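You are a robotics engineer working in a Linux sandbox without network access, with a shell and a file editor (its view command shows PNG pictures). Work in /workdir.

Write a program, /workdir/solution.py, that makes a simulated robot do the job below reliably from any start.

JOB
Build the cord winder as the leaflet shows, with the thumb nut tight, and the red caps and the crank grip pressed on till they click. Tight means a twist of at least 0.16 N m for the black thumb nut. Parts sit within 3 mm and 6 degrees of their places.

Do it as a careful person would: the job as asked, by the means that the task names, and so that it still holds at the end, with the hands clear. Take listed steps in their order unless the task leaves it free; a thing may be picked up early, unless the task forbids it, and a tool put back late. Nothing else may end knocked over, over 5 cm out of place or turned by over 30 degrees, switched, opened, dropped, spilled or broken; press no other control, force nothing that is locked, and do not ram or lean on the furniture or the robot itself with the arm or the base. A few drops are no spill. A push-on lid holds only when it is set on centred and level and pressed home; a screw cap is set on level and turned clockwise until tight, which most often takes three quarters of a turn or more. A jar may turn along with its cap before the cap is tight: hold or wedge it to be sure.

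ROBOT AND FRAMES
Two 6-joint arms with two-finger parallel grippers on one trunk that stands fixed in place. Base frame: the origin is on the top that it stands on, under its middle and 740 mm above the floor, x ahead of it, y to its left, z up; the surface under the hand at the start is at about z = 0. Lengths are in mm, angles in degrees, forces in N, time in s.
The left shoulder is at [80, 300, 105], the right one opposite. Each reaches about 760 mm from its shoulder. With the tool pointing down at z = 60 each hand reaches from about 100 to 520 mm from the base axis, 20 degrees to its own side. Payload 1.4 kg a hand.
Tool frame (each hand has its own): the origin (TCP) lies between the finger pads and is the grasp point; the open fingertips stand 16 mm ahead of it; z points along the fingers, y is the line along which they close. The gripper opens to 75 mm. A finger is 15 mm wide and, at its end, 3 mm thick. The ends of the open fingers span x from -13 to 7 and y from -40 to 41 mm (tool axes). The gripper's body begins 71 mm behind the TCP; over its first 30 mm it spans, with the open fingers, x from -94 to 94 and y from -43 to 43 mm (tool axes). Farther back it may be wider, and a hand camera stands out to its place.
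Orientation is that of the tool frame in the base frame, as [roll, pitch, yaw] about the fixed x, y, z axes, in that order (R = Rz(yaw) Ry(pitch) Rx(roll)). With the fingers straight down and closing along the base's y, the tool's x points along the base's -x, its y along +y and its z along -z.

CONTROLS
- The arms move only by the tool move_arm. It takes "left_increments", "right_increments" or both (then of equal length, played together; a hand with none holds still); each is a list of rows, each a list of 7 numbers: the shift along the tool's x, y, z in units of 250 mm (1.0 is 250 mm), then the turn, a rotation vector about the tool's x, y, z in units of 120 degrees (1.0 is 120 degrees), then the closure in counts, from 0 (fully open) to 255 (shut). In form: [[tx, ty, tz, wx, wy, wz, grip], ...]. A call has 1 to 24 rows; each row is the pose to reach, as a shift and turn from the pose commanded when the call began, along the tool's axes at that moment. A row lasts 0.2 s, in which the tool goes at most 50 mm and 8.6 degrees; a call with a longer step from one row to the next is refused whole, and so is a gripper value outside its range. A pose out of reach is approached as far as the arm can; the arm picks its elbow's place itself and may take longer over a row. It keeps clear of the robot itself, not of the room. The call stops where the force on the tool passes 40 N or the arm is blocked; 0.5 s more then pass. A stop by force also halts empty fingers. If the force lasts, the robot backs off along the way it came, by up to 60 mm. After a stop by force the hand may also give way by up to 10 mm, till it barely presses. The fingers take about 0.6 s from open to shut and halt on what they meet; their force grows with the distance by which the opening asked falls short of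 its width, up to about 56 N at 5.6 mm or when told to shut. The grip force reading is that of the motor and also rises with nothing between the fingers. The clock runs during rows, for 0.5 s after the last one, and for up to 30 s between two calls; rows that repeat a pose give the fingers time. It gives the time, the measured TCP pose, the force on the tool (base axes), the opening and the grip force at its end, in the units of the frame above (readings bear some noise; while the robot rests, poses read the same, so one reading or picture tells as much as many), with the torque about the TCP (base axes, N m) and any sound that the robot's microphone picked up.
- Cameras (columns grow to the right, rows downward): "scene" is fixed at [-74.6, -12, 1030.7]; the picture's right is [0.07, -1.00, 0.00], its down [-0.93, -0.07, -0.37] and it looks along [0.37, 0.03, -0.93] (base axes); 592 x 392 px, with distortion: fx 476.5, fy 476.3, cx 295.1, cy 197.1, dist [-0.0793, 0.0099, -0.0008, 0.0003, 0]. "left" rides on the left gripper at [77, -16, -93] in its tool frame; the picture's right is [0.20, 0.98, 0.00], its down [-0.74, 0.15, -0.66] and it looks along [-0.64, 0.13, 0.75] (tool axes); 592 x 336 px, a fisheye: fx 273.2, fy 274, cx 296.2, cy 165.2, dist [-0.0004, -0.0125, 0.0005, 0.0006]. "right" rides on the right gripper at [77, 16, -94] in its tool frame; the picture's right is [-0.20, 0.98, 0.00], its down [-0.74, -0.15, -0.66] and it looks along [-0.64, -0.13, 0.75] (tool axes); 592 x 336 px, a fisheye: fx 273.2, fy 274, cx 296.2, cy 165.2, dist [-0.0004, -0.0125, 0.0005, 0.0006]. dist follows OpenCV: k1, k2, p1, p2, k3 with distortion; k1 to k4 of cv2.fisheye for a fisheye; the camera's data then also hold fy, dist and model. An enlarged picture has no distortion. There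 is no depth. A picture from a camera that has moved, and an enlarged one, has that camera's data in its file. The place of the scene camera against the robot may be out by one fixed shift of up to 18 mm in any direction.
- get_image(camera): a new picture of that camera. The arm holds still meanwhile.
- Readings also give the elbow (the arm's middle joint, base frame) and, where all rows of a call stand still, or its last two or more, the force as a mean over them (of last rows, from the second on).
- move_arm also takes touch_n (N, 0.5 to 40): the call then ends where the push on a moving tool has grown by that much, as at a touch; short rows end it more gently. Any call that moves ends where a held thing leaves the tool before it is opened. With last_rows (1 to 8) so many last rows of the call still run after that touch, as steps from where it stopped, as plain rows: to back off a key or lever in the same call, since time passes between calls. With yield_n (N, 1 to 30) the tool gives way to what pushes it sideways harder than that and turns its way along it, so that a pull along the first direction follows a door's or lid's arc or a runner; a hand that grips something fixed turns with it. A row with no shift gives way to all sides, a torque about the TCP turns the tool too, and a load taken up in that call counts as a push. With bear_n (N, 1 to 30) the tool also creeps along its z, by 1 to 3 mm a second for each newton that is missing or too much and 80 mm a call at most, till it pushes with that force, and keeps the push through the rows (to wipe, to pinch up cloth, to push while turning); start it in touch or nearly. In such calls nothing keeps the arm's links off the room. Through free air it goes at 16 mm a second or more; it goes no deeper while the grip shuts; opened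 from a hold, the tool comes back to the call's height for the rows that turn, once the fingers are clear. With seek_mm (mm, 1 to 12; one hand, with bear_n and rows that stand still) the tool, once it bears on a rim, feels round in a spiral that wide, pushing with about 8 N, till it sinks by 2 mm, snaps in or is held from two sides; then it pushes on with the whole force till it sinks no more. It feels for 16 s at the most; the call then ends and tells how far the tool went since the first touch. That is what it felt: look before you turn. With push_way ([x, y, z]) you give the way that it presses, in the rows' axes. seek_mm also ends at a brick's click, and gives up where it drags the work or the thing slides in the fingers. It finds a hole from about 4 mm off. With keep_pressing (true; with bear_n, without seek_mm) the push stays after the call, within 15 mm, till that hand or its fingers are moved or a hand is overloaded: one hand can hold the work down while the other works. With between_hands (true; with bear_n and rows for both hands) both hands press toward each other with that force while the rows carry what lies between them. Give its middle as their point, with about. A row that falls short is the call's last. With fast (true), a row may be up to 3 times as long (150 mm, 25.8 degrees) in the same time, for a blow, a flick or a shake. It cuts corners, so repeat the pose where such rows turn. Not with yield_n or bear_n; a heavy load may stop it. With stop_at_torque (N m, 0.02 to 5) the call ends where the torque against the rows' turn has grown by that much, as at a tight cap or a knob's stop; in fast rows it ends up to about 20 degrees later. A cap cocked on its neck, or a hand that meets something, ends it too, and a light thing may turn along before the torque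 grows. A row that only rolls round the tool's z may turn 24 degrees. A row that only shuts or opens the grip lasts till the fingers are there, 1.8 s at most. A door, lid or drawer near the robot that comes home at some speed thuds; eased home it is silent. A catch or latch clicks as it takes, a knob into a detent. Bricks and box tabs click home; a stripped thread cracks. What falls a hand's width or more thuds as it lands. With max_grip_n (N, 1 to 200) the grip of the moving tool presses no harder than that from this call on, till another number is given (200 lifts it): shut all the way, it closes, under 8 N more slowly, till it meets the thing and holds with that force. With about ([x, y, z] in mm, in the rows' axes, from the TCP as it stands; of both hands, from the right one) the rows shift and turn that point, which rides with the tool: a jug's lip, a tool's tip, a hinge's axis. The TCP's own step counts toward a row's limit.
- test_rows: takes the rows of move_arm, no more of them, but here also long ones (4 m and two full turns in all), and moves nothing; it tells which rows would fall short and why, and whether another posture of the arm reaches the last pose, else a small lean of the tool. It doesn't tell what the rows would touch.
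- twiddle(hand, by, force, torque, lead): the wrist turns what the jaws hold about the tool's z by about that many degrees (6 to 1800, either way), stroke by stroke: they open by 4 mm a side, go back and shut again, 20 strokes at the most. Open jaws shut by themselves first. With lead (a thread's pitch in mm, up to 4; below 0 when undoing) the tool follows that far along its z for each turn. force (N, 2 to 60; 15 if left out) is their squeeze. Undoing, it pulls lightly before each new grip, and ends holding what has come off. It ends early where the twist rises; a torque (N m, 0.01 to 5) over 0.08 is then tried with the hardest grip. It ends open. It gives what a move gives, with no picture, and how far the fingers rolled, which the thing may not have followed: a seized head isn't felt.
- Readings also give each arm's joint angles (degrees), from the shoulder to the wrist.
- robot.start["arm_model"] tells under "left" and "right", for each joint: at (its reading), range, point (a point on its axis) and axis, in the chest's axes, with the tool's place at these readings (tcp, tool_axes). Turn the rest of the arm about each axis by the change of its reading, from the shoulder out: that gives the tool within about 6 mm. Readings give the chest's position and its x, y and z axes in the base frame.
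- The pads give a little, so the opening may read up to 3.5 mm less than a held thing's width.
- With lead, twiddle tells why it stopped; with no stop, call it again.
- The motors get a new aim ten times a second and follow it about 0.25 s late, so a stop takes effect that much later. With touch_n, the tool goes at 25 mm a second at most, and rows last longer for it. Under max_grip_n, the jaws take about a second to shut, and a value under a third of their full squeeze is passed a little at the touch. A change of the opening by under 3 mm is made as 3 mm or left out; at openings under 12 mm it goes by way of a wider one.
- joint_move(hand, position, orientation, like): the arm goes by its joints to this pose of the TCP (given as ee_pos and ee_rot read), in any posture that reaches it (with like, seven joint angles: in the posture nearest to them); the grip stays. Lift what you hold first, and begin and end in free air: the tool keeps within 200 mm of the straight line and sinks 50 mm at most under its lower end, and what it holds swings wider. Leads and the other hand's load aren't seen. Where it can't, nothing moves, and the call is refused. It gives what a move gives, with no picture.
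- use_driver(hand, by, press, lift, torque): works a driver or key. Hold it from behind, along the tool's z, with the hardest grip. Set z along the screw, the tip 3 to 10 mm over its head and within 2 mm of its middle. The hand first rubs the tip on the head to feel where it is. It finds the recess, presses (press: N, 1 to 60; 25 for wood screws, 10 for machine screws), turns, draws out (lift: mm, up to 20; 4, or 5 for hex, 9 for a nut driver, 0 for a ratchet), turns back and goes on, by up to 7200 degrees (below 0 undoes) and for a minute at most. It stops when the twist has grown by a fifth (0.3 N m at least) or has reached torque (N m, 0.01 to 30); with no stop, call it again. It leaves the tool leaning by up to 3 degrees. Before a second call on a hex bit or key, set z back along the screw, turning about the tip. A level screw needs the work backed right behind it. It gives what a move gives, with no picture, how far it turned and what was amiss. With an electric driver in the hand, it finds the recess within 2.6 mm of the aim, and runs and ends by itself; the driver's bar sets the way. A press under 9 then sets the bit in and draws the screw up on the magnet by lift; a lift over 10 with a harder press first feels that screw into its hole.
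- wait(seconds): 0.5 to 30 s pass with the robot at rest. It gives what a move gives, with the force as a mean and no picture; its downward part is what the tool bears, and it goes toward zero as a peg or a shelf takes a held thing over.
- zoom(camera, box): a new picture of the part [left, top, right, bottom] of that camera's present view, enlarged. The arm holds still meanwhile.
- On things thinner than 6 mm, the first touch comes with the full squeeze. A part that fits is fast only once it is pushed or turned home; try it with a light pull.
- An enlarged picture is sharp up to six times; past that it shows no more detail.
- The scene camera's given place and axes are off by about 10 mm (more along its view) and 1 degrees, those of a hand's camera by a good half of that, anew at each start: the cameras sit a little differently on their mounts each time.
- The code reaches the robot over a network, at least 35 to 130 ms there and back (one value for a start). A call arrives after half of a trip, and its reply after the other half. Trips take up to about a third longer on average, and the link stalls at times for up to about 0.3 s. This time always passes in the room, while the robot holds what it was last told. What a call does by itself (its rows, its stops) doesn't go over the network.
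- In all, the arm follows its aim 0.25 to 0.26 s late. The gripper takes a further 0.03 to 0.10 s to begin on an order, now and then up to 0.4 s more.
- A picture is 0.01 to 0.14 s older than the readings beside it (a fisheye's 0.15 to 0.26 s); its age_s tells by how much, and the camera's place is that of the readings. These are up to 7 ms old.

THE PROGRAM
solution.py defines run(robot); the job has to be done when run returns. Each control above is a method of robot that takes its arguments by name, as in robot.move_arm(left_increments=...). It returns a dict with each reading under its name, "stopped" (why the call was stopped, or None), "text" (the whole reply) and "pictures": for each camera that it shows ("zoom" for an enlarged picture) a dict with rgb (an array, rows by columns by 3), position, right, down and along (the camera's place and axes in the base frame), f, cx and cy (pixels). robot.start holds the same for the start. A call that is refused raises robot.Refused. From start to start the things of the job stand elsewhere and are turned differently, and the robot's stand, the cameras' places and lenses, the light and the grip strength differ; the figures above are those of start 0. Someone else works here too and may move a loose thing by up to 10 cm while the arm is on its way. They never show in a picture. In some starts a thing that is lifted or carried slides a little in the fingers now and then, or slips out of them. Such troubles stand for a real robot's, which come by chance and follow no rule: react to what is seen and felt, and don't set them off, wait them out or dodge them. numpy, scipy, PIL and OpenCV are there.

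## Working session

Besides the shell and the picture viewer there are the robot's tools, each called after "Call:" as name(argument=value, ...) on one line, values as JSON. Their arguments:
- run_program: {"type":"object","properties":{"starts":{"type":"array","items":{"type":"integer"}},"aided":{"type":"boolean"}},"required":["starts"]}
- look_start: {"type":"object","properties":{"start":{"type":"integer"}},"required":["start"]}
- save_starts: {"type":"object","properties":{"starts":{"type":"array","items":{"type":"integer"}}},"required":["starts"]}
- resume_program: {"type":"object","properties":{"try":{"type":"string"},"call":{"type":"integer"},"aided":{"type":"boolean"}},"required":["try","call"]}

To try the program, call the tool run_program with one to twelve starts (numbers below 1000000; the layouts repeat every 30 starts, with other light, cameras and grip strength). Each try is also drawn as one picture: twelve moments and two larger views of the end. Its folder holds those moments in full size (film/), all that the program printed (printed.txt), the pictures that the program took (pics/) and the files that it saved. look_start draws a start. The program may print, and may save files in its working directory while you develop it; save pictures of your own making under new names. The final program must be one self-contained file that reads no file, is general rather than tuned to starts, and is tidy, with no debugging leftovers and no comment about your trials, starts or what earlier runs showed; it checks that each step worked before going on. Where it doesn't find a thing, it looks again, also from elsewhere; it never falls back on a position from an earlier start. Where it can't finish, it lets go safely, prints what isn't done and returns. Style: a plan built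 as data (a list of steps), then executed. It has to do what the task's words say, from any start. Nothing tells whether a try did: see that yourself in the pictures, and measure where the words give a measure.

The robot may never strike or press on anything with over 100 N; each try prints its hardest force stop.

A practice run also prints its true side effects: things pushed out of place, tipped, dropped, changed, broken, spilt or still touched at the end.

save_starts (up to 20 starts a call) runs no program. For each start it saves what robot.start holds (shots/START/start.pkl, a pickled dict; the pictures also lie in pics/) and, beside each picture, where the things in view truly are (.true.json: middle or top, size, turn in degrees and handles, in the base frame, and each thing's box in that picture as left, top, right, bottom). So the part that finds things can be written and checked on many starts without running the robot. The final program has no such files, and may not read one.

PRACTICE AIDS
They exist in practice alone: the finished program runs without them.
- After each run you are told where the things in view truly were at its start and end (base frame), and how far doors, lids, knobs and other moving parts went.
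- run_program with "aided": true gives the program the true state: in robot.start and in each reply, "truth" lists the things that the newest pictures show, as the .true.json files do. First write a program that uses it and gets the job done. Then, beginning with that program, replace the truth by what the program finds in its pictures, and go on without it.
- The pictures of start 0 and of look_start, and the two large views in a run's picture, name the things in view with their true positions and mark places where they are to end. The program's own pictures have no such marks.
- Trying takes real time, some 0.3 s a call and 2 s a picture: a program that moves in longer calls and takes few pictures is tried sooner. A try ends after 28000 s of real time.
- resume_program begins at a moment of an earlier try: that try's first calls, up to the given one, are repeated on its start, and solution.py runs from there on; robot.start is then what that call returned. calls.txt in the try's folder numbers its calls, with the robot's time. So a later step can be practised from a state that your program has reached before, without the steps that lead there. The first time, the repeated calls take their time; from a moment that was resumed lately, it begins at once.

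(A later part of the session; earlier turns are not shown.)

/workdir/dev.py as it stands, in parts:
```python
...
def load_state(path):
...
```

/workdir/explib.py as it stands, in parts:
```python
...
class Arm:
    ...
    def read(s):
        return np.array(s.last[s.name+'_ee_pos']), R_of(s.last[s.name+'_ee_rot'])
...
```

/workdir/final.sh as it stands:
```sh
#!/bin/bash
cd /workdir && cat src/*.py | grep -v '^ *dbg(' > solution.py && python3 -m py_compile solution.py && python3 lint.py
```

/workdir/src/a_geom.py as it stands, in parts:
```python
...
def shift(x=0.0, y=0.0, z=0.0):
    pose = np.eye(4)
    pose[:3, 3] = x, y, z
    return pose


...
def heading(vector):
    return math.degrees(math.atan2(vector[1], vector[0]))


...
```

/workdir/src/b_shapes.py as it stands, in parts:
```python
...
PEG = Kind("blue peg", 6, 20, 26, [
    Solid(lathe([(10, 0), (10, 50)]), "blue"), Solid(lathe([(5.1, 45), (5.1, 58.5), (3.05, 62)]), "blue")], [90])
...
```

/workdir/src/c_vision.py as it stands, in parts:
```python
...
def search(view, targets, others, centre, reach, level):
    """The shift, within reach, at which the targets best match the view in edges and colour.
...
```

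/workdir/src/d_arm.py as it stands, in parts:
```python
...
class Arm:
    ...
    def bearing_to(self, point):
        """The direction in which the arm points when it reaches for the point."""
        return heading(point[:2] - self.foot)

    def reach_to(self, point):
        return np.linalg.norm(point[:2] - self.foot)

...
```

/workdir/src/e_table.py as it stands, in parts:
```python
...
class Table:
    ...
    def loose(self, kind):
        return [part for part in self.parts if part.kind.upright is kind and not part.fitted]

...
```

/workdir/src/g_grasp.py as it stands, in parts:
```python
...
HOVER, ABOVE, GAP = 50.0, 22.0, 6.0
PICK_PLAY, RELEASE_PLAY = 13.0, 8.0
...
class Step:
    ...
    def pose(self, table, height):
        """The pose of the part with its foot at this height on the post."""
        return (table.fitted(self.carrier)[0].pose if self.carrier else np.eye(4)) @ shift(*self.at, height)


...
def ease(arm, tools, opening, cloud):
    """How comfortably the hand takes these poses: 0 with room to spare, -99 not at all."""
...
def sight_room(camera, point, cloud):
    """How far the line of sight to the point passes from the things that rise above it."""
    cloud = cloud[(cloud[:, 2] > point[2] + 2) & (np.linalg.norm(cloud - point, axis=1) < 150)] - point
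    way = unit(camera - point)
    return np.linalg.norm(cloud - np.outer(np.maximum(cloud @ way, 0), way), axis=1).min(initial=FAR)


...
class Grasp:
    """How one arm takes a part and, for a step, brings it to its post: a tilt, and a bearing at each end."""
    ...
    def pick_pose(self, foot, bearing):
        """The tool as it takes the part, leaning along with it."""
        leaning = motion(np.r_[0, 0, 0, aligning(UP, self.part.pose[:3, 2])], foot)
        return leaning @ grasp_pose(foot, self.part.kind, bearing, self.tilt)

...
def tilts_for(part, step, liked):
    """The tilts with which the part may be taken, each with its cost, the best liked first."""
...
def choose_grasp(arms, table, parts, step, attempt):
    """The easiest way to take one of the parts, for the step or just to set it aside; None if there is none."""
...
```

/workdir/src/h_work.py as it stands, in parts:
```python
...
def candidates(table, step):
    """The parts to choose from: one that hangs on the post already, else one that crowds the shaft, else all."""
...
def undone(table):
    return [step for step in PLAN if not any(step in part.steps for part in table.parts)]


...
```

```bash
cd /workdir && grep -A45 'SABOTAGE' runs/066_start309/out.txt | tail -46 | cut -c1-200; echo ======; grep -B22 -A25 "be made out" runs/066_start314/out.txt | cut -c1-200; echo =====;  grep -E 'SABOTAGE|TRUTH|ASIDE|put down|TROUBLE' runs/066_start310/out.txt runs/066_start312/out.txt  runs/066_start301/out.txt runs/066_start314/out.txt -h | cut -c1-200
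```

```text
[274 354] SEATED blue peg 1 q 0.67 +0.2
[274 354] SEATED blue peg 2 q 0.83 -0.3
[274 354] state 8 saved at call 274
[274 354] STEP blue peg 3 left [185.51 358.87] tilt 20 bearings -1 -71 rating -0.4
[277 358] sight blue peg [ 0.23 -1.41  1.3 ] merit 0.79 q 0.91
[279 360] sight blue peg [-1.93 -1.85  3.04] merit 0.59 q 0.82
[283 364] closed 18.9 [ 0.18  1.2  -1.36]
[285 366] held q 0.95 change [-1.45  1.41  0.51] [-0.09  0.11 -0.07] at [ 9.43  0.2  40.95] lean 0.6 w 18.9
[287 371] held q 0.82 change [ 0.02 -0.08  0.1 ] [-0.03 -0.   -0.12] at [ 9.45  0.12 41.06] lean 0.4 w 18.9
[287 371] fixture q 0.76 n 399 [-1.17 -1.86  0.79] [-0.03 -0.07 -0.28]
[287 371]    reel q 0.81 [-0.38  0.16  0.07] [ 0.05 -0.15 -0.32] rough 1
[289 373] held q 0.86 change [-0.04  0.02 -0.09] [-0.07 -0.   -0.26] at [ 9.42  0.14 40.96] lean 0.5 w 18.9
[289 373] fixture q 0.79 n 391 [0.2  0.14 0.04] [-0.21  0.27  0.08]
--
[333 439] SABOTAGE blue peg [-170.5   104.01   51.31]
[337 445] TRUTH [('blue peg', array([-77.,  92.,  10.]), 90), ('blue peg', array([-173.,   40.,   10.]), 90)]
[337 445] TROUBLE the held thing left the tool (practice) 
[337 445] state 10 saved at call 337
[341 453] blue peg 0.48 [-84.  72.   0.] [-78.46  86.81] 0.72 lying -92
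[342 453] ASIDE blue peg right [-152.57   44.36] tilt 42 rating -0.3
[345 459] sight blue peg [-20.21 -10.24   0.81] merit 0.57 q 0.82
[345 459] TROUBLE the blue peg has been moved 
[345 459] state 10 saved at call 345
[345 459] TROUBLE no hand can take the blue peg where it seems to be 
[345 459] state 10 saved at call 345
[349 469] blue peg 0.26 [-93. 123.   0.] [-76.93  85.82] 0.64 lying -92
[349 469] TROUBLE no hand can take the blue peg where it seems to be 
[349 469] state 10 saved at call 349
[352 472] blue peg 0.26 [-93.  90.   0.] [-76.25  86.89] 0.59 lying -93
[352 472] TROUBLE no hand can take the blue peg where it seems to be 
[352 472] state 10 saved at call 352
[355 475] blue peg 0.26 [-93.  90.   0.] [-76.43  86.15] 0.62 lying -93
[355 475] TROUBLE no hand can take the blue peg where it seems to be 
[355 475] state 10 saved at call 355
[358 478] blue peg 0.26 [-93.  90.   0.] [-75.9   86.26] 0.63 lying -92
[358 478] TROUBLE no hand can take the blue peg where it seems to be 
[358 478] state 10 saved at call 358
[361 482] blue peg 0.26 [-93.  90.   0.] [-76.21  86.1 ] 0.6 lying -93
[361 482] TROUBLE no hand can take the blue peg where it seems to be 
[361 482] state 10 saved at call 361
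[364 485] blue peg 0.26 [-93.  90.   0.] [-75.95  86.22] 0.61 lying -92
[364 485] TROUBLE no hand can take the blue peg where it seems to be 
[364 485] state 10 saved at call 364
[367 488] blue peg 0.25 [-93.  90.   0.] [-75.91  86.18] 0.6 lying -92
[367 488] TROUBLE no hand can take the blue peg where it seems to be 
[368 492] real time 429.9445059299469
======
[122 145] pressed 8 +0.5 [-0.71 -0.23] F [0.0, -0.6, 9.9] lean 0.1
[123 146] pressed 12 -0.2 [-0.91 -0.33] F [-0.5, 0.0, 12.1] lean 0.1
[124 148] HEARD snap
[124 148] pressed 16 -1.6 [-1.18 -1.18] F [0.3, 0.1, 14.5] lean 0.2
[128 152] fixture q 0.66 n 486 [ 0.75 -1.69  0.1 ] [ 0.33 -0.2  -0.32]
[128 152] SEATED red cap 1 q 0.88 +0.5
[128 152] state 3 saved at call 128
[128 152] STEP red cap 2 right [ 214.23 -172.66] tilt 20 bearings 8 33 rating 0.0
[131 156] sight red cap False merit 0.00 q 0.42
[131 156] rival 0 [ 262.4  -162.71   -0.13] 0 0.00
[131 156] TROUBLE the red cap isn't where it was 
[131 156] state 3 saved at call 131
[134 160] red cap 0.44 [ 147. -108.    0.] [ 149.83 -108.42] 0.44 
[135 160] STEP red cap 2 right [ 149.83 -108.42] tilt 27 bearings 38 53 rating 0.0
[138 164] sight red cap [-0.7   1.76  0.08] merit 0.08 q 0.52
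[138 164] rival 0 [ 149.16 -106.6    -0.3 ] -0 0.08
[138 164] sight green crank grip [0.41 3.57 3.19] merit 0.65 q 0.86
[138 164] sight black thumb nut [1.12 2.53 1.38] merit 0.53 q 0.75
[140 167] sight red cap [-5.48 -2.84  0.34] merit 0.00 q 0.46
[140 167] rival 0 [ 160.33 -102.29    0.06] 0 0.00
[142 170] closed 16.9 [ 0.44 -0.04  0.78]
[144 172] held q 0.18 change [ 0.74 -0.11  1.89] [ 0.14 -0.02 -0.09] at [ 6.1   0.25 22.48] lean 0.6 w 16.9
[144 172] TROUBLE the red cap can't be made out in the right hand 
[144 172] state 3 saved at call 144
[149 181] put down red cap 0 [  64.58 -203.8    -0.2 ] lean 0.2 bearing 6 tilt 27
[151 184] STEP red cap 2 right [  64.58 -203.8 ] tilt 20 bearings -14 13 rating 0.0
[154 186] sight red cap [ 3.96 -0.62 -0.27] merit 0.74 q 0.86
[154 186] sight green crank grip [3.13 1.29 2.46] merit 0.64 q 0.90
[156 188] sight red cap [-2.49 -0.2   2.25] merit 0.74 q 0.73
[158 191] closed 17.0 [0.8  0.26 0.56]
[160 192] held q 0.85 change [-0.45  0.43  0.34] [ 0.1   0.56 -0.16] at [ 3.83  0.03 20.77] lean 1.0 w 17.0
[162 196] held q 0.73 change [ 0.11 -0.04  0.28] [-0.    0.   -0.01] at [ 3.94 -0.   21.05] lean 0.3 w 17.0
[162 196] fixture q 0.79 n 443 [0.13 0.82 0.56] [-0.06 -0.48  0.23]
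[164 197] held q 0.84 change [-0.07 -0.04 -0.2 ] [-0.03  0.   -0.08] at [ 3.87 -0.05 20.85] lean 0.3 w 17.0
[164 197] fixture q 0.74 n 663 [-0.36 -0.   -0.  ] [-0.29 -0.11 -0.11]
[164 197] miss [ 0.42 -0.31] gap 5.9
[165 200] PLUNGE red cap 2 86.2 [ 0.51 -0.27 -8.59] F [0.0, -1.8, 1.8] 
[166 201] lowered to seat-1.0: +1.1 [ 0.94 -0.06] F [3.1, -0.2, 3.6] w 17.0
[167 203] pressed 8 +0.1 [-0.52 -0.13] F [-0.5, -0.7, 9.0] lean 0.3
[168 204] pressed 12 -0.6 [-0.78 -0.09] F [-0.4, -1.1, 11.1] lean 0.1
[169 205] HEARD snap
[169 205] pressed 16 -2.0 [-1.41 -0.62] F [0.9, -0.6, 15.5] lean 0.1
[173 210] fixture q 0.65 n 772 [ 1.16 -0.17  0.71] [ 0.22  0.39 -0.09]
[173 210] SEATED red cap 2 q 0.85 -0.4
[173 210] state 4 saved at call 173
[173 210] STEP lower white ring right [110.97  20.4 ] tilt 20 bearings 25 48 rating -0.0
[176 214] sight white ring [0.94 3.7  1.18] merit 0.36 q 0.65
[176 214] sight black thumb nut [-1.07  1.05  1.59] merit 0.58 q 0.83
=====
[125 152] TROUBLE the red cap isn't where it was 
[183 230] ASIDE blue peg left [ 52.49 170.46] tilt 20 rating 0.0
[195 248] put down blue peg 0 [ 80.66 364.12   1.88] lean 0.0 bearing 0 tilt 20
[256 336] SABOTAGE blue peg [-138.83  -36.09   45.56]
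[260 342] TRUTH [('blue peg', array([-123.,  -79.,   10.]), 90)]
[260 342] TROUBLE the held thing left the tool (practice) 
[346 468] SABOTAGE blue peg [-153.24   40.79   47.85]
[350 474] TRUTH [('blue peg', array([-132.,  -12.,   10.]), 90), ('blue peg', array([-122.,  -81.,   10.]), 90)]
[350 474] TROUBLE the held thing left the tool (practice) 
[367 477] ASIDE blue peg left [-136.37    2.32] tilt 42 rating -0.2
[380 503] put down blue peg 0 [ 66.54 290.28  13.44] lean 1.5 bearing 67 tilt 43
[382 506] TROUBLE the blue peg had to be moved to get a good hold of it 
[385 512] TROUBLE the blue peg isn't where it was 
[396 515] ASIDE blue peg left [-120.61  -86.78] tilt 14 rating -12.0
[409 545] put down blue peg 1 [ 80.47 379.5    1.  ] lean 0.1 bearing 103 tilt 13
[411 548] TROUBLE the blue peg had to be moved to get a good hold of it 
[411 548] ASIDE blue peg left [ 80.47 379.5 ] tilt 42 rating -1.2
[425 574] put down blue peg 0 [ 80.01 365.22   5.2 ] lean 0.2 bearing 80 tilt 41
[427 577] TROUBLE the blue peg had to be moved to get a good hold of it 
[449 606] ASIDE blue peg left [ 57.94 260.98] tilt 14 rating -15.6
[461 623] put down blue peg 1 [ 65.18 290.     1.72] lean 0.1 bearing 87 tilt 14
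[463 626] TROUBLE the blue peg had to be moved to get a good hold of it 
[463 626] ASIDE blue peg left [ 65.18 290.  ] tilt 42 rating -5.0
[477 651] put down blue peg 0 [ 65.6  290.29   4.5 ] lean 0.5 bearing -93 tilt 41
[479 654] TROUBLE the blue peg had to be moved to get a good hold of it 
[234 294] SABOTAGE blue peg [-132.69   17.23   48.16]
[238 300] TRUTH [('blue peg', array([-114.,  -28.,   10.]), 90)]
[238 300] TROUBLE the held thing left the tool (practice) 
[317 412] SABOTAGE blue peg [-166.56  105.66   48.51]
[321 418] TRUTH [('blue peg', array([-114.,  -28.,   10.]), 90), ('blue peg', array([-148.,   62.,   10.]), 90)]
[321 418] TROUBLE the held thing left the tool (practice) 
[335 421] ASIDE blue peg right [-146.01   55.21] tilt 42 rating -0.8
[349 454] put down blue peg 0 [  51.84 -204.95    4.19] lean 0.6 bearing -83 tilt 41
[351 456] TROUBLE the blue peg had to be moved to get a good hold of it 
[380 487] ASIDE blue peg right [-111.36  -35.32] tilt 42 rating -5.5
[393 511] put down blue peg 0 [  50.11 -204.42    3.78] lean 0.5 bearing -83 tilt 41
[395 514] TROUBLE the blue peg had to be moved to get a good hold of it 
[186 228] TROUBLE the left arm was stopped: stopped in row 5 (left hand): the held thing left the tool; the commanded pose is now the measured one 
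[201 242] TROUBLE the left arm was stopped: stopped in row 4 (left hand): the held thing left the tool; the commanded pose is now the measured one 
[267 330] SABOTAGE blue peg [-145.27  -48.99   44.52]
[271 336] TRUTH []
[271 336] TROUBLE the held thing left the tool (practice) 
[371 471] SABOTAGE blue peg [-162.2   -51.67   43.22]
[375 477] TRUTH [('blue peg', array([-152.,  -85.,   10.]), 90)]
[375 477] TROUBLE the held thing left the tool (practice) 
[424 540] ASIDE blue peg right [-150.35  -91.36] tilt 42 rating -1.6
[438 569] put down blue peg 0 [  80.79 -201.98    3.11] lean 0.1 bearing -84 tilt 41
[440 572] TROUBLE the blue peg had to be moved to get a good hold of it 
[131 156] TROUBLE the red cap isn't where it was 
[144 172] TROUBLE the red cap can't be made out in the right hand 
[149 181] put down red cap 0 [  64.58 -203.8    -0.2 ] lean 0.2 bearing 6 tilt 27
[196 240] ASIDE white ring left [115.49  96.22] tilt 20 rating 0.0
[210 266] put down white ring 0 [ 64.76 364.37   1.32] lean 0.1 bearing 1 tilt 20
[293 377] SABOTAGE blue peg [-145.6   -41.05   43.53]
[297 383] TRUTH [('blue peg', array([-133.,  -75.,   10.]), 90)]
[297 383] TROUBLE the held thing left the tool (practice) 
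[418 554] SABOTAGE blue peg [-170.87  114.2    55.26]
[422 560] TRUTH [('blue peg', array([-133.,  -75.,   10.]), 90), ('blue peg', array([-156.,   77.,   10.]), 90)]
[422 560] TROUBLE the held thing left the tool (practice) 
[427 567] ASIDE blue peg right [-129.91  -80.67] tilt 42 rating -0.7
[440 590] put down blue peg 0 [  65.44 -205.75    4.96] lean 0.7 bearing -74 tilt 41
[442 593] TROUBLE the blue peg had to be moved to get a good hold of it 
[475 632] ASIDE blue peg right [-154.76   72.34] tilt 42 rating -0.8
[488 656] put down blue peg 0 [  65.93 -205.24    4.92] lean 0.6 bearing -74 tilt 41
[490 659] TROUBLE the blue peg had to be moved to get a good hold of it 
```

```bash
cd /workdir && cat show.py | head -30; python3 show.py 2>&1 | tail -3
```

```text
# show.py run first last [size] [cols]: the pictures of calls first..last with the last fits drawn in
exec(open('/workdir/dev.py').read())
run=sys.argv[1]; a,b=int(sys.argv[2]),int(sys.argv[3]); size=int(sys.argv[4]) if len(sys.argv)>4 else 300; cols=int(sys.argv[5]) if len(sys.argv)>5 else 1800//size
R=records(run); d=glob.glob(f'/workdir/runs/{run}*')[0]; F={}
n0=int(open(d+'/out.txt').readline()[1:].split()[0]) if not os.path.exists(d+'/state_00.pkl') or open(d+'/out.txt').readline().count('state') else 0
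with open(d+'/fits.pkl','rb') as f:
    while True:
        try: n,px,m=pickle.load(f); F.setdefault(n,[]).append((px,m))
        except EOFError: break
ims=[]
for n,(name,kw,r) in enumerate(R):
    n+=n0
    if a<=n<=b and name in('zoom','get_image'):
        im=list(decode(r)['pictures'].values())[0]['rgb'].copy()
        if not os.environ.get('RAW'):
          for px,m in F.get(n,[])[-2:]:
            for u,k in zip(px,m): cv2.circle(im,tuple(np.round(u*16).astype(int)),16,(255,0,255) if k else (0,255,255),-1,cv2.LINE_AA,4)
        im=cv2.resize(im[::-1,::-1],(size,size),interpolation=cv2.INTER_AREA); cv2.putText(im,str(n),(4,16),0,.5,(255,255,0),1,cv2.LINE_AA); ims.append(im)
sheet(ims,min(cols,len(ims)))
    run=sys.argv[1]; a,b=int(sys.argv[2]),int(sys.argv[3]); size=int(sys.argv[4]) if len(sys.argv)>4 else 300; cols=int(sys.argv[5]) if len(sys.argv)>5 else 1800//size
        ~~~~~~~~^^^
IndexError: list index out of range
```

```bash
cd /workdir && python3 show.py 066_start314 131 155 480 3
```

```text
(no output)
```

View /workdir/tmp/a.png

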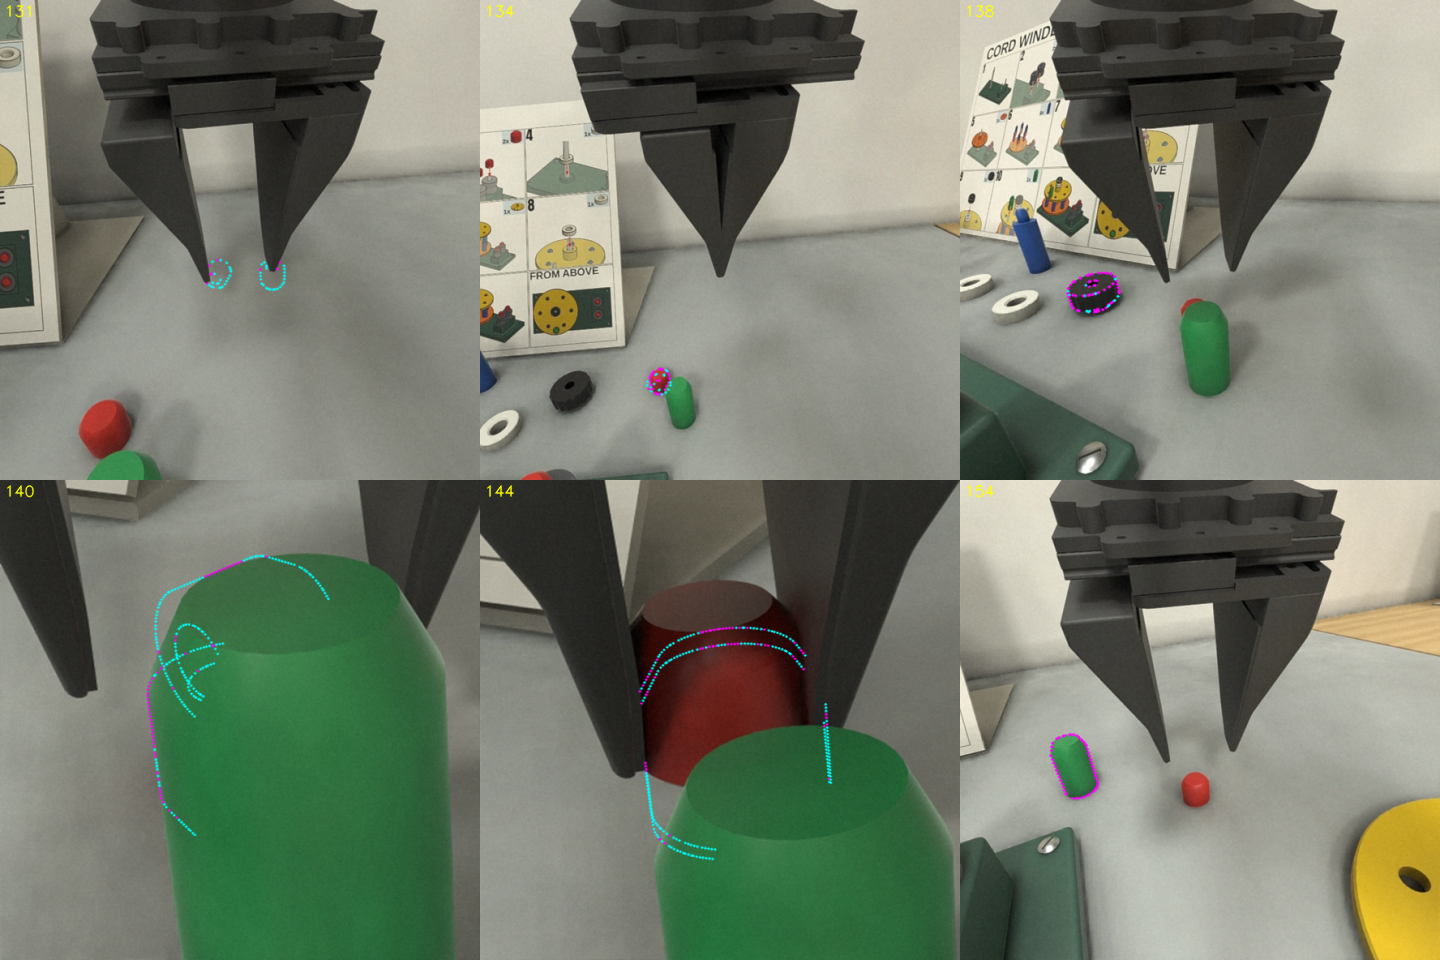

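```bash
cd /workdir && python3 - <<'E'
import glob,re
n=0;bad=[]
for f in sorted(glob.glob('runs/0[4-6]*/out.txt')):
    L=open(f).read().splitlines()
    last=None
    for i,l in enumerate(L):
        m=re.search(r'\] sight (.*?) (\[.*\]|False) merit (\S+) q (\S+)',l)
        if m: last=(l,float(m[3]),float(m[4]))
        if '] closed' in l and last:
            n+=1
            if last[1]<0.22 and last[2]<0.6: bad.append((f,last[0][:110],L[i+1][:60]))
print(n,len(bad))
for b in bad: print(*b)
E
grep -n "def cloud" -A14 src/a_geom.py
```

```text
732 1
runs/066_start314/out.txt [140 167] sight red cap [-5.48 -2.84  0.34] merit 0.00 q 0.46 [144 172] held q 0.18 change [ 0.74 -0.11  1.89] [ 0.14 -0.0
158:    def cloud(self):
159-        """Points some 5 mm apart that stand for the solid where clearances are reckoned."""
160-        low, high = self.points.min(0), self.points.max(0)
161-        axes = [np.linspace(a, b, int((b - a) / 5) + 2) for a, b in zip(low, high)]
162-        grid = np.stack(np.meshgrid(*axes), axis=-1).reshape(-1, 3)
163-        depth = grid @ self.planes[:, :3].T + self.planes[:, 3]
164-        onto = grid - self.planes[depth.argmax(1), :3] * depth.max(1)[:, None]
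165-        points = np.vstack([self.points, onto[np.abs(depth.max(1)) < 3]])
166-        return points[np.unique(np.round(points / 4), axis=0, return_index=True)[1]]
167-
168-    def distance(self, points):
169-        """At least how far the nearest of the points is; negative where one lies inside."""
170-        spans = np.linalg.norm(points - self.centre, axis=1) - self.radius
171-        near = points[spans < FAR]
172-        return min(FAR, (near @ self.planes[:, :3].T + self.planes[:, 3]).max(1).min()) if len(near) else FAR
--
232:    def cloud(self):
233-        return carry(self.pose, np.vstack([solid.cloud for solid in self.solids]))
```

```bash
cd /workdir && cat > t37.py <<'E'
from dev import *
from multiprocessing import Pool
old=Grasp.rate_pick
def new(self,bearing):
    tool = self.pick_pose(self.part.pose[:3, 3], bearing)
    tools = [tool @ shift(z=-back) for back in (0, HOVER / 2, HOVER)] + [shift(z=30) @ tool]
    room = sight_room((tools[1] @ self.arm.mount)[:3, 3], self.part.middle, self.cloud)
    return ease(self.arm, tools, self.part.kind.width + PICK_PLAY, self.cloud) + 0.8 * min(room - 7, 0)
def job(path):
    try:
        arms,table=load_state(path); step=undone(table)[0]
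        if not table.loose(step.kind): return None
        out=[]
        for f in (old,new):
            Grasp.rate_pick=f; g=choose_grasp(arms,table,candidates(table,step),step,0)
            out.append(g and (g.arm.name,tuple(g.part.pose[:2,3].round()),g.tilt,round(g.pick_bearing),round(g.rating,1)))
        return path,step.name,out
    except Exception as e: return None
P=sorted(glob.glob('runs/06[56]*/state_*.pkl')+glob.glob('runs/05[0-6]*/state_*.pkl'))
with Pool(2) as p: R=[r for r in p.map(job,P,4) if r]
ch=[r for r in R if (r[2][0] or ())[:4]!=(r[2][1] or ())[:4]]
print(len(R),len(ch))
for r in ch: print(r[0][5:],r[1],*[str(x).replace('np.float64','') for x in r[2]])
arms,table=load_state('runs/066_start309/state_10.pkl')
for part in table.loose(PEG):
    print(part.pose[:3,3],heading(part.pose[:2,0]))
    for arm in arms:
        print(arm.name,round(arm.bearing_to(part.middle)),round(arm.reach_to(part.middle)),[(t,round(Grasp(arm,table,part,None,t,0).rating)) for t,c in tilts_for(part,None,20)])
E
time OMP_NUM_THREADS=1 OPENBLAS_NUM_THREADS=1 python3 t37.py
```

```text
509 3
055_start181/state_02.pkl red cap 1 ('right', ((134.0), (-117.0)), 20, 17, (0.0)) ('right', ((134.0), (-117.0)), 20, 27, (-1.2))
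065_start301/state_02.pkl red cap 1 ('right', ((133.0), (-116.0)), 20, 17, (0.0)) ('right', ((133.0), (-116.0)), 20, -33, (-1.2))
066_start301/state_02.pkl red cap 1 ('right', ((134.0), (-117.0)), 20, 17, (0.0)) ('right', ((134.0), (-117.0)), 20, -33, (-1.2))
[-172.78   34.12   -0.98] -67.1518267576402
left -71 349 [(45, -99), (42, -99), (20, 0), (27, 0), (14, 0), (34, 0), (7, 0), (41, 0), (0, 0), (-7, -2), (-14, -99), (-21, -99)]
right 69 292 [(45, -1), (42, -1), (20, -1), (27, -1), (14, -1), (34, -1), (7, -1), (41, -1), (0, -1), (-7, -1), (-14, -1), (-21, -99)]
real	0m54.127s
user	1m12.639s
sys	0m0.603s
```

```bash
cd /workdir && python3 - <<'E'
p='src/g_grasp.py'; s=open(p).read()
a='''        return ease(self.arm, tools, self.part.kind.width + PICK_PLAY, self.cloud)
'''
assert s.count(a)==1
s=s.replace(a,'''        room = sight_room((tools[1] @ self.arm.mount)[:3, 3], self.part.middle, self.cloud)
        return ease(self.arm, tools, self.part.kind.width + PICK_PLAY, self.cloud) + 0.8 * min(room - 7, 0)
''')
open(p,'w').write(s)
E
./final.sh; wc -l solution.py; grep -c 'dbg\|SABOTAGE\|_STOP' solution.py; rm -rf old/src_v13; cp -r src old/src_v13; cp solution.py old/solution_v13.py
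```

```text
2283 lines
unused globals []
unused attrs set()
unused locals pegs_upright {'attempt'}
unused locals tighten {'attempt'}
unused locals crank_to_front {'attempt'}
unused locals mask {'weight'}
2283 solution.py
0
```

Call:
run_program(starts=[380,381,382,383,384,385,386,387,388,389])

```text
start 380: the program ran to its end; ended at 923 s after 607 calls; force stops 0; side effects: none; picture: runs/067_start380/film.png
truly, at the start (base frame, mm): orange disc middle [254.0, 189.0, 16.0], turned -111.0 degrees; yellow disc middle [228.0, -338.0, 14.0], turned -65.0 degrees; white ring middle [540.0, -10.0, 5.0], turned -98.0 degrees; white ring middle [447.0, 22.0, 5.0], turned -85.0 degrees; blue peg middle [404.0, 295.0, 31.0], turned -83.0 degrees; blue peg middle [387.0, 193.0, 31.0], turned -93.0 degrees; blue peg middle [435.0, 125.0, 31.0], turned -91.0 degrees; blue peg middle [461.0, 191.0, 31.0], turned -124.0 degrees; blue peg middle [546.0, 94.0, 31.0], turned -88.0 degrees; blue peg middle [502.0, 148.0, 31.0], turned -115.0 degrees; grey roller middle [538.0, -195.0, 15.0], turned -72.0 degrees; grey roller middle [458.0, -274.0, 15.0], turned -59.0 degrees; black thumb nut middle [451.0, -85.0, 9.0], turned -68.0 degrees; green crank grip middle [507.0, -91.0, 20.0], turned -114.0 degrees; red cap middle [508.0, -134.0, 8.0], turned -114.0 degrees; red cap middle [401.0, -400.0, 8.0], turned -110.0 degrees
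truly, at the end (base frame, mm): orange disc middle [333.0, -5.0, 46.0], turned 92.0 degrees; yellow disc middle [334.0, -5.0, 102.0], turned -89.0 degrees; white ring middle [333.0, -5.0, 121.0], turned 136.0 degrees; white ring middle [333.0, -5.0, 25.0], turned -110.0 degrees; blue peg middle [289.0, -33.0, 69.0], turned 151.0 degrees; blue peg middle [288.0, 20.0, 69.0], turned 104.0 degrees; blue peg middle [335.0, -57.0, 69.0], turned 103.0 degrees; blue peg middle [332.0, 47.0, 69.0], turned 85.0 degrees; blue peg middle [378.0, 22.0, 69.0], turned 145.0 degrees; blue peg middle [379.0, -30.0, 69.0], turned 130.0 degrees; grey roller middle [312.0, -145.0, 61.0], turned -72.0 degrees; grey roller middle [354.0, -145.0, 61.0], turned -36.0 degrees; black thumb nut middle [333.0, -5.0, 136.0], turned -85.0 degrees; green crank grip middle [274.0, -6.0, 116.0], turned 114.0 degrees; red cap middle [312.0, -145.0, 85.0], turned -154.0 degrees; red cap middle [354.0, -145.0, 85.0], turned -67.0 degrees
The cord winder is built.

start 381: the program ran to its end; ended at 897 s after 581 calls; force stops 0; side effects: none; picture: runs/067_start381/film.png
truly, at the start (base frame, mm): orange disc middle [314.0, 194.0, 16.0], turned -117.0 degrees; yellow disc middle [315.0, -316.0, 14.0], turned -79.0 degrees; white ring middle [445.0, 32.0, 5.0], turned -112.0 degrees; white ring middle [503.0, -81.0, 5.0], turned -84.0 degrees; blue peg middle [321.0, 323.0, 31.0], turned -89.0 degrees; blue peg middle [463.0, 208.0, 31.0], turned -89.0 degrees; blue peg middle [450.0, 165.0, 31.0], turned -78.0 degrees; blue peg middle [488.0, 278.0, 31.0], turned -97.0 degrees; blue peg middle [452.0, 121.0, 31.0], turned -57.0 degrees; blue peg middle [504.0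, 64.0, 31.0], turned -79.0 degrees; grey roller middle [444.0, -240.0, 15.0], turned -106.0 degrees; grey roller middle [462.0, -334.0, 15.0], turned -116.0 degrees; black thumb nut middle [443.0, -74.0, 9.0], turned -121.0 degrees; green crank grip middle [466.0, -143.0, 20.0], turned -99.0 degrees; red cap middle [502.0, -253.0, 8.0], turned -97.0 degrees; red cap middle [514.0, -311.0, 8.0], turned -80.0 degrees
truly, at the end (base frame, mm): orange disc middle [332.0, -5.0, 46.0], turned 151.0 degrees; yellow disc middle [333.0, -5.0, 102.0], turned -90.0 degrees; white ring middle [333.0, -5.0, 25.0], turned -128.0 degrees; white ring middle [333.0, -5.0, 121.0], turned -115.0 degrees; blue peg middle [334.0, -57.0, 69.0], turned -159.0 degrees; blue peg middle [378.0, -30.0, 69.0], turned 154.0 degrees; blue peg middle [288.0, -32.0, 69.0], turned -180.0 degrees; blue peg middle [287.0, 20.0, 69.0], turned 152.0 degrees; blue peg middle [377.0, 22.0, 69.0], turned -114.0 degrees; blue peg middle [332.0, 47.0, 69.0], turned -142.0 degrees; grey roller middle [354.0, -145.0, 61.0], turned -87.0 degrees; grey roller middle [312.0, -145.0, 61.0], turned -99.0 degrees; black thumb nut middle [333.0, -5.0, 136.0], turned -81.0 degrees; green crank grip middle [273.0, -5.0, 116.0], turned -147.0 degrees; red cap middle [354.0, -145.0, 85.0], turned -76.0 degrees; red cap middle [312.0, -145.0, 85.0], turned -47.0 degrees
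The cord winder is built.

start 382: the program ran to its end; ended at 907 s after 564 calls; force stops 0; side effects: none; picture: runs/067_start382/film.png
truly, at the start (base frame, mm): orange disc middle [305.0, 242.0, 16.0], turned -125.0 degrees; yellow disc middle [275.0, -341.0, 14.0], turned -79.0 degrees; white ring middle [439.0, 55.0, 5.0], turned -99.0 degrees; white ring middle [446.0, -34.0, 5.0], turned -121.0 degrees; blue peg middle [564.0, 183.0, 31.0], turned -104.0 degrees; blue peg middle [468.0, 224.0, 31.0], turned -83.0 degrees; blue peg middle [401.0, 111.0, 31.0], turned -99.0 degrees; blue peg middle [589.0, 234.0, 31.0], turned -68.0 degrees; blue peg middle [445.0, 132.0, 31.0], turned -101.0 degrees; blue peg middle [501.0, 187.0, 31.0], turned -94.0 degrees; grey roller middle [421.0, -227.0, 15.0], turned -69.0 degrees; grey roller middle [405.0, -286.0, 15.0], turned -80.0 degrees; black thumb nut middle [452.0, -106.0, 9.0], turned -114.0 degrees; green crank grip middle [506.0, -131.0, 20.0], turned -74.0 degrees; red cap middle [472.0, -316.0, 8.0], turned -116.0 degrees; red cap middle [530.0, -338.0, 8.0], turned -61.0 degrees
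truly, at the end (base frame, mm): orange disc middle [333.0, -5.0, 46.0], turned 151.0 degrees; yellow disc middle [333.0, -5.0, 102.0], turned -90.0 degrees; white ring middle [333.0, -5.0, 25.0], turned -110.0 degrees; white ring middle [333.0, -5.0, 121.0], turned -168.0 degrees; blue peg middle [377.0, 22.0, 69.0], turned -172.0 degrees; blue peg middle [288.0, -32.0, 69.0], turned 167.0 degrees; blue peg middle [334.0, -57.0, 69.0], turned -135.0 degrees; blue peg middle [331.0, 47.0, 69.0], turned -150.0 degrees; blue peg middle [378.0, -30.0, 69.0], turned 153.0 degrees; blue peg middle [287.0, 20.0, 69.0], turned 167.0 degrees; grey roller middle [312.0, -145.0, 61.0], turned -68.0 degrees; grey roller middle [354.0, -145.0, 61.0], turned -53.0 degrees; black thumb nut middle [333.0, -5.0, 136.0], turned -113.0 degrees; green crank grip middle [273.0, -6.0, 116.0], turned -119.0 degrees; red cap middle [354.0, -145.0, 85.0], turned -85.0 degrees; red cap middle [312.0, -145.0, 85.0], turned -23.0 degrees
The cord winder is built.

start 383: the program ran to its end; ended at 930 s after 576 calls; force stops 0; side effects: none; picture: runs/067_start383/film.png
truly, at the start (base frame, mm): orange disc middle [248.0, 216.0, 16.0], turned -80.0 degrees; yellow disc middle [259.0, -281.0, 14.0], turned -112.0 degrees; white ring middle [497.0, 60.0, 5.0], turned -70.0 degrees; white ring middle [448.0, -16.0, 5.0], turned -70.0 degrees; blue peg middle [398.0, 214.0, 31.0], turned -127.0 degrees; blue peg middle [369.0, 111.0, 31.0], turned -70.0 degrees; blue peg middle [419.0, 157.0, 31.0], turned -80.0 degrees; blue peg middle [495.0, 295.0, 31.0], turned -109.0 degrees; blue peg middle [452.0, 258.0, 31.0], turned -100.0 degrees; blue peg middle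 [497.0, 194.0, 31.0], turned -126.0 degrees; grey roller middle [428.0, -234.0, 15.0], turned -71.0 degrees; grey roller middle [429.0, -362.0, 15.0], turned -86.0 degrees; black thumb nut middle [442.0, -112.0, 9.0], turned -65.0 degrees; green crank grip middle [446.0, -167.0, 20.0], turned -97.0 degrees; red cap middle [496.0, -274.0, 8.0], turned -111.0 degrees; red cap middle [413.0, -315.0, 8.0], turned -105.0 degrees
truly, at the end (base frame, mm): orange disc middle [333.0, -5.0, 46.0], turned -149.0 degrees; yellow disc middle [333.0, -5.0, 102.0], turned -90.0 degrees; white ring middle [333.0, -5.0, 121.0], turned -151.0 degrees; white ring middle [333.0, -5.0, 25.0], turned -93.0 degrees; blue peg middle [288.0, -31.0, 69.0], turned 125.0 degrees; blue peg middle [333.0, -57.0, 69.0], turned -108.0 degrees; blue peg middle [378.0, -30.0, 69.0], turned 170.0 degrees; blue peg middle [377.0, 22.0, 69.0], turned 167.0 degrees; blue peg middle [287.0, 21.0, 69.0], turned 161.0 degrees; blue peg middle [332.0, 47.0, 69.0], turned 156.0 degrees; grey roller middle [312.0, -145.0, 61.0], turned -70.0 degrees; grey roller middle [354.0, -145.0, 61.0], turned -50.0 degrees; black thumb nut middle [333.0, -5.0, 136.0], turned -58.0 degrees; green crank grip middle [273.0, -5.0, 116.0], turned -131.0 degrees; red cap middle [312.0, -145.0, 85.0], turned -83.0 degrees; red cap middle [354.0, -145.0, 85.0], turned -75.0 degrees
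The cord winder is built.

start 384: the program ran to its end; ended at 877 s after 559 calls; force stops 0; side effects: none; picture: runs/067_start384/film.png
truly, at the start (base frame, mm): orange disc middle [288.0, 180.0, 16.0], turned -79.0 degrees; yellow disc middle [235.0, -304.0, 14.0], turned -92.0 degrees; white ring middle [460.0, 66.0, 5.0], turned -96.0 degrees; white ring middle [444.0, -15.0, 5.0], turned -59.0 degrees; blue peg middle [389.0, 299.0, 31.0], turned -58.0 degrees; blue peg middle [437.0, 166.0, 31.0], turned -75.0 degrees; blue peg middle [509.0, 58.0, 31.0], turned -71.0 degrees; blue peg middle [457.0, 237.0, 31.0], turned -86.0 degrees; blue peg middle [405.0, 243.0, 31.0], turned -102.0 degrees; blue peg middle [502.0, 117.0, 31.0], turned -99.0 degrees; grey roller middle [371.0, -289.0, 15.0], turned -83.0 degrees; grey roller middle [374.0, -372.0, 15.0], turned -120.0 degrees; black thumb nut middle [447.0, -90.0, 9.0], turned -81.0 degrees; green crank grip middle [364.0, -240.0, 20.0], turned -109.0 degrees; red cap middle [516.0, -166.0, 8.0], turned -105.0 degrees; red cap middle [521.0, -237.0, 8.0], turned -102.0 degrees
truly, at the end (base frame, mm): orange disc middle [332.0, -5.0, 46.0], turned -149.0 degrees; yellow disc middle [333.0, -5.0, 102.0], turned -90.0 degrees; white ring middle [333.0, -5.0, 121.0], turned -173.0 degrees; white ring middle [333.0, -5.0, 25.0], turned -43.0 degrees; blue peg middle [333.0, -57.0, 69.0], turned -124.0 degrees; blue peg middle [378.0, -31.0, 69.0], turned 174.0 degrees; blue peg middle [332.0, 47.0, 69.0], turned -130.0 degrees; blue peg middle [287.0, 20.0, 69.0], turned 169.0 degrees; blue peg middle [288.0, -32.0, 69.0], turned 147.0 degrees; blue peg middle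 [377.0, 21.0, 69.0], turned -159.0 degrees; grey roller middle [312.0, -145.0, 61.0], turned -67.0 degrees; grey roller middle [354.0, -145.0, 61.0], turned -90.0 degrees; black thumb nut middle [333.0, -5.0, 136.0], turned -94.0 degrees; green crank grip middle [273.0, -5.0, 116.0], turned -135.0 degrees; red cap middle [312.0, -145.0, 85.0], turned -90.0 degrees; red cap middle [354.0, -145.0, 85.0], turned -82.0 degrees
grey roller 1: the grey roller isn't where it was
The cord winder is built.

start 385: the program ran to its end; ended at 955 s after 645 calls; force stops 0; side effects: none; picture: runs/067_start385/film.png
truly, at the start (base frame, mm): orange disc middle [257.0, 206.0, 16.0], turned -104.0 degrees; yellow disc middle [276.0, -279.0, 14.0], turned -103.0 degrees; white ring middle [449.0, 32.0, 5.0], turned -106.0 degrees; white ring middle [453.0, -32.0, 5.0], turned -114.0 degrees; blue peg middle [397.0, 285.0, 31.0], turned -80.0 degrees; blue peg middle [449.0, 191.0, 31.0], turned -103.0 degrees; blue peg middle [445.0, 140.0, 31.0], turned -115.0 degrees; blue peg middle [453.0, 237.0, 31.0], turned -114.0 degrees; blue peg middle [456.0, 100.0, 31.0], turned -79.0 degrees; blue peg middle [403.0, 128.0, 31.0], turned -67.0 degrees; grey roller middle [405.0, -242.0, 15.0], turned -95.0 degrees; grey roller middle [419.0, -352.0, 15.0], turned -108.0 degrees; black thumb nut middle [469.0, -104.0, 9.0], turned -56.0 degrees; green crank grip middle [465.0, -222.0, 20.0], turned -84.0 degrees; red cap middle [524.0, -257.0, 8.0], turned -126.0 degrees; red cap middle [435.0, -297.0, 8.0], turned -99.0 degrees
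truly, at the end (base frame, mm): orange disc middle [333.0, -5.0, 46.0], turned 150.0 degrees; yellow disc middle [333.0, -5.0, 102.0], turned -90.0 degrees; white ring middle [333.0, -5.0, 25.0], turned -147.0 degrees; white ring middle [333.0, -5.0, 121.0], turned 137.0 degrees; blue peg middle [288.0, -31.0, 69.0], turned 150.0 degrees; blue peg middle [333.0, 47.0, 69.0], turned 106.0 degrees; blue peg middle [378.0, -31.0, 69.0], turned 151.0 degrees; blue peg middle [334.0, -57.0, 69.0], turned 60.0 degrees; blue peg middle [378.0, 22.0, 69.0], turned 94.0 degrees; blue peg middle [288.0, 21.0, 69.0], turned 139.0 degrees; grey roller middle [354.0, -145.0, 61.0], turned -76.0 degrees; grey roller middle [312.0, -145.0, 61.0], turned -86.0 degrees; black thumb nut middle [333.0, -5.0, 136.0], turned -65.0 degrees; green crank grip middle [273.0, -5.0, 116.0], turned 178.0 degrees; red cap middle [312.0, -145.0, 85.0], turned -100.0 degrees; red cap middle [354.0, -145.0, 85.0], turned -71.0 degrees
yellow disc: the yellow disc has been moved
The cord winder is built.

start 386: the program ran to its end; ended at 955 s after 614 calls; force stops 0; side effects: none; picture: runs/067_start386/film.png
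truly, at the start (base frame, mm): orange disc middle [312.0, 231.0, 16.0], turned -58.0 degrees; yellow disc middle [275.0, -316.0, 14.0], turned -64.0 degrees; white ring middle [433.0, 47.0, 5.0], turned -85.0 degrees; white ring middle [450.0, -26.0, 5.0], turned -98.0 degrees; blue peg middle [467.0, 255.0, 31.0], turned -105.0 degrees; blue peg middle [457.0, 172.0, 31.0], turned -79.0 degrees; blue peg middle [504.0, 39.0, 31.0], turned -88.0 degrees; blue peg middle [445.0, 324.0, 31.0], turned -94.0 degrees; blue peg middle [467.0, 92.0, 31.0], turned -111.0 degrees; blue peg middle [505.0, 145.0, 31.0], turned -90.0 degrees; grey roller middle [442.0, -219.0, 15.0], turned -128.0 degrees; grey roller middle [446.0, -284.0, 15.0], turned -74.0 degrees; black thumb nut middle [446.0, -116.0, 9.0], turned -90.0 degrees; green crank grip middle [498.0, -102.0, 20.0], turned -110.0 degrees; red cap middle [508.0, -219.0, 8.0], turned -56.0 degrees; red cap middle [470.0, -361.0, 8.0], turned -104.0 degrees
truly, at the end (base frame, mm): orange disc middle [333.0, -5.0, 46.0], turned 151.0 degrees; yellow disc middle [333.0, -5.0, 102.0], turned -90.0 degrees; white ring middle [333.0, -5.0, 25.0], turned -101.0 degrees; white ring middle [333.0, -4.0, 121.0], turned 155.0 degrees; blue peg middle [287.0, 21.0, 69.0], turned 71.0 degrees; blue peg middle [333.0, -57.0, 69.0], turned 113.0 degrees; blue peg middle [377.0, 22.0, 69.0], turned 148.0 degrees; blue peg middle [288.0, -31.0, 69.0], turned 138.0 degrees; blue peg middle [332.0, 47.0, 69.0], turned 106.0 degrees; blue peg middle [378.0, -30.0, 69.0], turned 151.0 degrees; grey roller middle [312.0, -145.0, 61.0], turned -128.0 degrees; grey roller middle [354.0, -145.0, 61.0], turned -49.0 degrees; black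 thumb nut middle [333.0, -5.0, 136.0], turned -99.0 degrees; green crank grip middle [273.0, -4.0, 116.0], turned 122.0 degrees; red cap middle [312.0, -145.0, 85.0], turned -36.0 degrees; red cap middle [354.0, -145.0, 85.0], turned -72.0 degrees
The cord winder is built.

start 387: the program ran to its end; ended at 891 s after 565 calls; force stops 0; side effects: none; picture: runs/067_start387/film.png
truly, at the start (base frame, mm): orange disc middle [186.0, 183.0, 16.0], turned -85.0 degrees; yellow disc middle [282.0, -325.0, 14.0], turned -58.0 degrees; white ring middle [503.0, 5.0, 5.0], turned -90.0 degrees; white ring middle [437.0, 4.0, 5.0], turned -68.0 degrees; blue peg middle [398.0, 197.0, 31.0], turned -87.0 degrees; blue peg middle [328.0, 250.0, 31.0], turned -75.0 degrees; blue peg middle [417.0, 101.0, 31.0], turned -67.0 degrees; blue peg middle [487.0, 295.0, 31.0], turned -95.0 degrees; blue peg middle [480.0, 256.0, 31.0], turned -78.0 degrees; blue peg middle [500.0, 170.0, 31.0], turned -111.0 degrees; grey roller middle [444.0, -211.0, 15.0], turned -92.0 degrees; grey roller middle [426.0, -294.0, 15.0], turned -89.0 degrees; black thumb nut middle [488.0, -85.0, 9.0], turned -95.0 degrees; green crank grip middle [437.0, -91.0, 20.0], turned -127.0 degrees; red cap middle [488.0, -220.0, 8.0], turned -92.0 degrees; red cap middle [415.0, -416.0, 8.0], turned -93.0 degrees
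truly, at the end (base frame, mm): orange disc middle [333.0, -5.0, 46.0], turned -148.0 degrees; yellow disc middle [333.0, -5.0, 102.0], turned -89.0 degrees; white ring middle [333.0, -5.0, 121.0], turned -156.0 degrees; white ring middle [333.0, -5.0, 25.0], turned -84.0 degrees; blue peg middle [288.0, -32.0, 69.0], turned 168.0 degrees; blue peg middle [334.0, -56.0, 69.0], turned -128.0 degrees; blue peg middle [378.0, -29.0, 69.0], turned -170.0 degrees; blue peg middle [377.0, 23.0, 69.0], turned -169.0 degrees; blue peg middle [287.0, 20.0, 69.0], turned -109.0 degrees; blue peg middle [331.0, 47.0, 69.0], turned 112.0 degrees; grey roller middle [312.0, -145.0, 61.0], turned -127.0 degrees; grey roller middle [354.0, -145.0, 61.0], turned -62.0 degrees; black thumb nut middle [333.0, -5.0, 136.0], turned -104.0 degrees; green crank grip middle [273.0, -5.0, 116.0], turned 145.0 degrees; red cap middle [312.0, -145.0, 85.0], turned -71.0 degrees; red cap middle [354.0, -145.0, 85.0], turned -48.0 degrees
grey roller 2: the grey roller isn't where it was
The cord winder is built.

start 388: the program ran to its end; ended at 875 s after 580 calls; force stops 0; side effects: none; picture: runs/067_start388/film.png
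truly, at the start (base frame, mm): orange disc middle [226.0, 197.0, 16.0], turned -58.0 degrees; yellow disc middle [214.0, -306.0, 14.0], turned -85.0 degrees; white ring middle [526.0, 29.0, 5.0], turned -100.0 degrees; white ring middle [436.0, 3.0, 5.0], turned -102.0 degrees; blue peg middle [368.0, 175.0, 31.0], turned -72.0 degrees; blue peg middle [365.0, 117.0, 31.0], turned -104.0 degrees; blue peg middle [518.0, 85.0, 31.0], turned -54.0 degrees; blue peg middle [424.0, 203.0, 31.0], turned -52.0 degrees; blue peg middle [421.0, 155.0, 31.0], turned -103.0 degrees; blue peg middle [467.0, 175.0, 31.0], turned -112.0 degrees; grey roller middle [426.0, -237.0, 15.0], turned -99.0 degrees; grey roller middle [406.0, -357.0, 15.0], turned -111.0 degrees; black thumb nut middle [508.0, -32.0, 9.0], turned -91.0 degrees; green crank grip middle [469.0, -181.0, 20.0], turned -89.0 degrees; red cap middle [440.0, -143.0, 8.0], turned -68.0 degrees; red cap middle [375.0, -291.0, 8.0], turned -123.0 degrees
truly, at the end (base frame, mm): orange disc middle [332.0, -5.0, 46.0], turned -148.0 degrees; yellow disc middle [332.0, -5.0, 102.0], turned -90.0 degrees; white ring middle [333.0, -5.0, 121.0], turned 174.0 degrees; white ring middle [333.0, -5.0, 25.0], turned -140.0 degrees; blue peg middle [334.0, -57.0, 69.0], turned -117.0 degrees; blue peg middle [288.0, -32.0, 69.0], turned 164.0 degrees; blue peg middle [331.0, 47.0, 69.0], turned -177.0 degrees; blue peg middle [378.0, -30.0, 69.0], turned -160.0 degrees; blue peg middle [287.0, 20.0, 69.0], turned 173.0 degrees; blue peg middle [377.0, 22.0, 69.0], turned -169.0 degrees; grey roller middle [312.0, -145.0, 61.0], turned -96.0 degrees; grey roller middle [354.0, -145.0, 61.0], turned -73.0 degrees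; black thumb nut middle [333.0, -5.0, 136.0], turned -82.0 degrees; green crank grip middle [272.0, -5.0, 116.0], turned -120.0 degrees; red cap middle [312.0, -145.0, 85.0], turned -68.0 degrees; red cap middle [354.0, -145.0, 85.0], turned -96.0 degrees
The cord winder is built.

start 389: the program ran to its end; ended at 862 s after 540 calls; force stops 0; side effects: none; picture: runs/067_start389/film.png
truly, at the start (base frame, mm): orange disc middle [287.0, 206.0, 16.0], turned -73.0 degrees; yellow disc middle [264.0, -348.0, 14.0], turned -121.0 degrees; white ring middle [455.0, 75.0, 5.0], turned -73.0 degrees; white ring middle [448.0, 17.0, 5.0], turned -64.0 degrees; blue peg middle [457.0, 240.0, 31.0], turned -108.0 degrees; blue peg middle [457.0, 186.0, 31.0], turned -94.0 degrees; blue peg middle [448.0, 124.0, 31.0], turned -59.0 degrees; blue peg middle [519.0, 237.0, 31.0], turned -105.0 degrees; blue peg middle [575.0, 191.0, 31.0], turned -71.0 degrees; blue peg middle [506.0, 42.0, 31.0], turned -100.0 degrees; grey roller middle [504.0, -190.0, 15.0], turned -86.0 degrees; grey roller middle [424.0, -330.0, 15.0], turned -127.0 degrees; black thumb nut middle [480.0, -111.0, 9.0], turned -84.0 degrees; green crank grip middle [430.0, -213.0, 20.0], turned -68.0 degrees; red cap middle [497.0, -259.0, 8.0], turned -122.0 degrees; red cap middle [432.0, -275.0, 8.0], turned -114.0 degrees
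truly, at the end (base frame, mm): orange disc middle [333.0, -4.0, 46.0], turned -149.0 degrees; yellow disc middle [333.0, -4.0, 102.0], turned -90.0 degrees; white ring middle [333.0, -5.0, 121.0], turned -152.0 degrees; white ring middle [333.0, -5.0, 25.0], turned -83.0 degrees; blue peg middle [334.0, -56.0, 69.0], turned -155.0 degrees; blue peg middle [288.0, -31.0, 69.0], turned 160.0 degrees; blue peg middle [378.0, -30.0, 69.0], turned -166.0 degrees; blue peg middle [288.0, 21.0, 69.0], turned 147.0 degrees; blue peg middle [332.0, 48.0, 69.0], turned -140.0 degrees; blue peg middle [378.0, 22.0, 69.0], turned -151.0 degrees; grey roller middle [312.0, -145.0, 61.0], turned -88.0 degrees; grey roller middle [354.0, -145.0, 61.0], turned -101.0 degrees; black thumb nut middle [333.0, -5.0, 136.0], turned -71.0 degrees; green crank grip middle [273.0, -4.0, 116.0], turned -95.0 degrees; red cap middle [312.0, -145.0, 85.0], turned -95.0 degrees; red cap middle [354.0, -145.0, 85.0], turned -89.0 degrees
grey roller 1: the grey roller isn't where it was
The cord winder is built.
```

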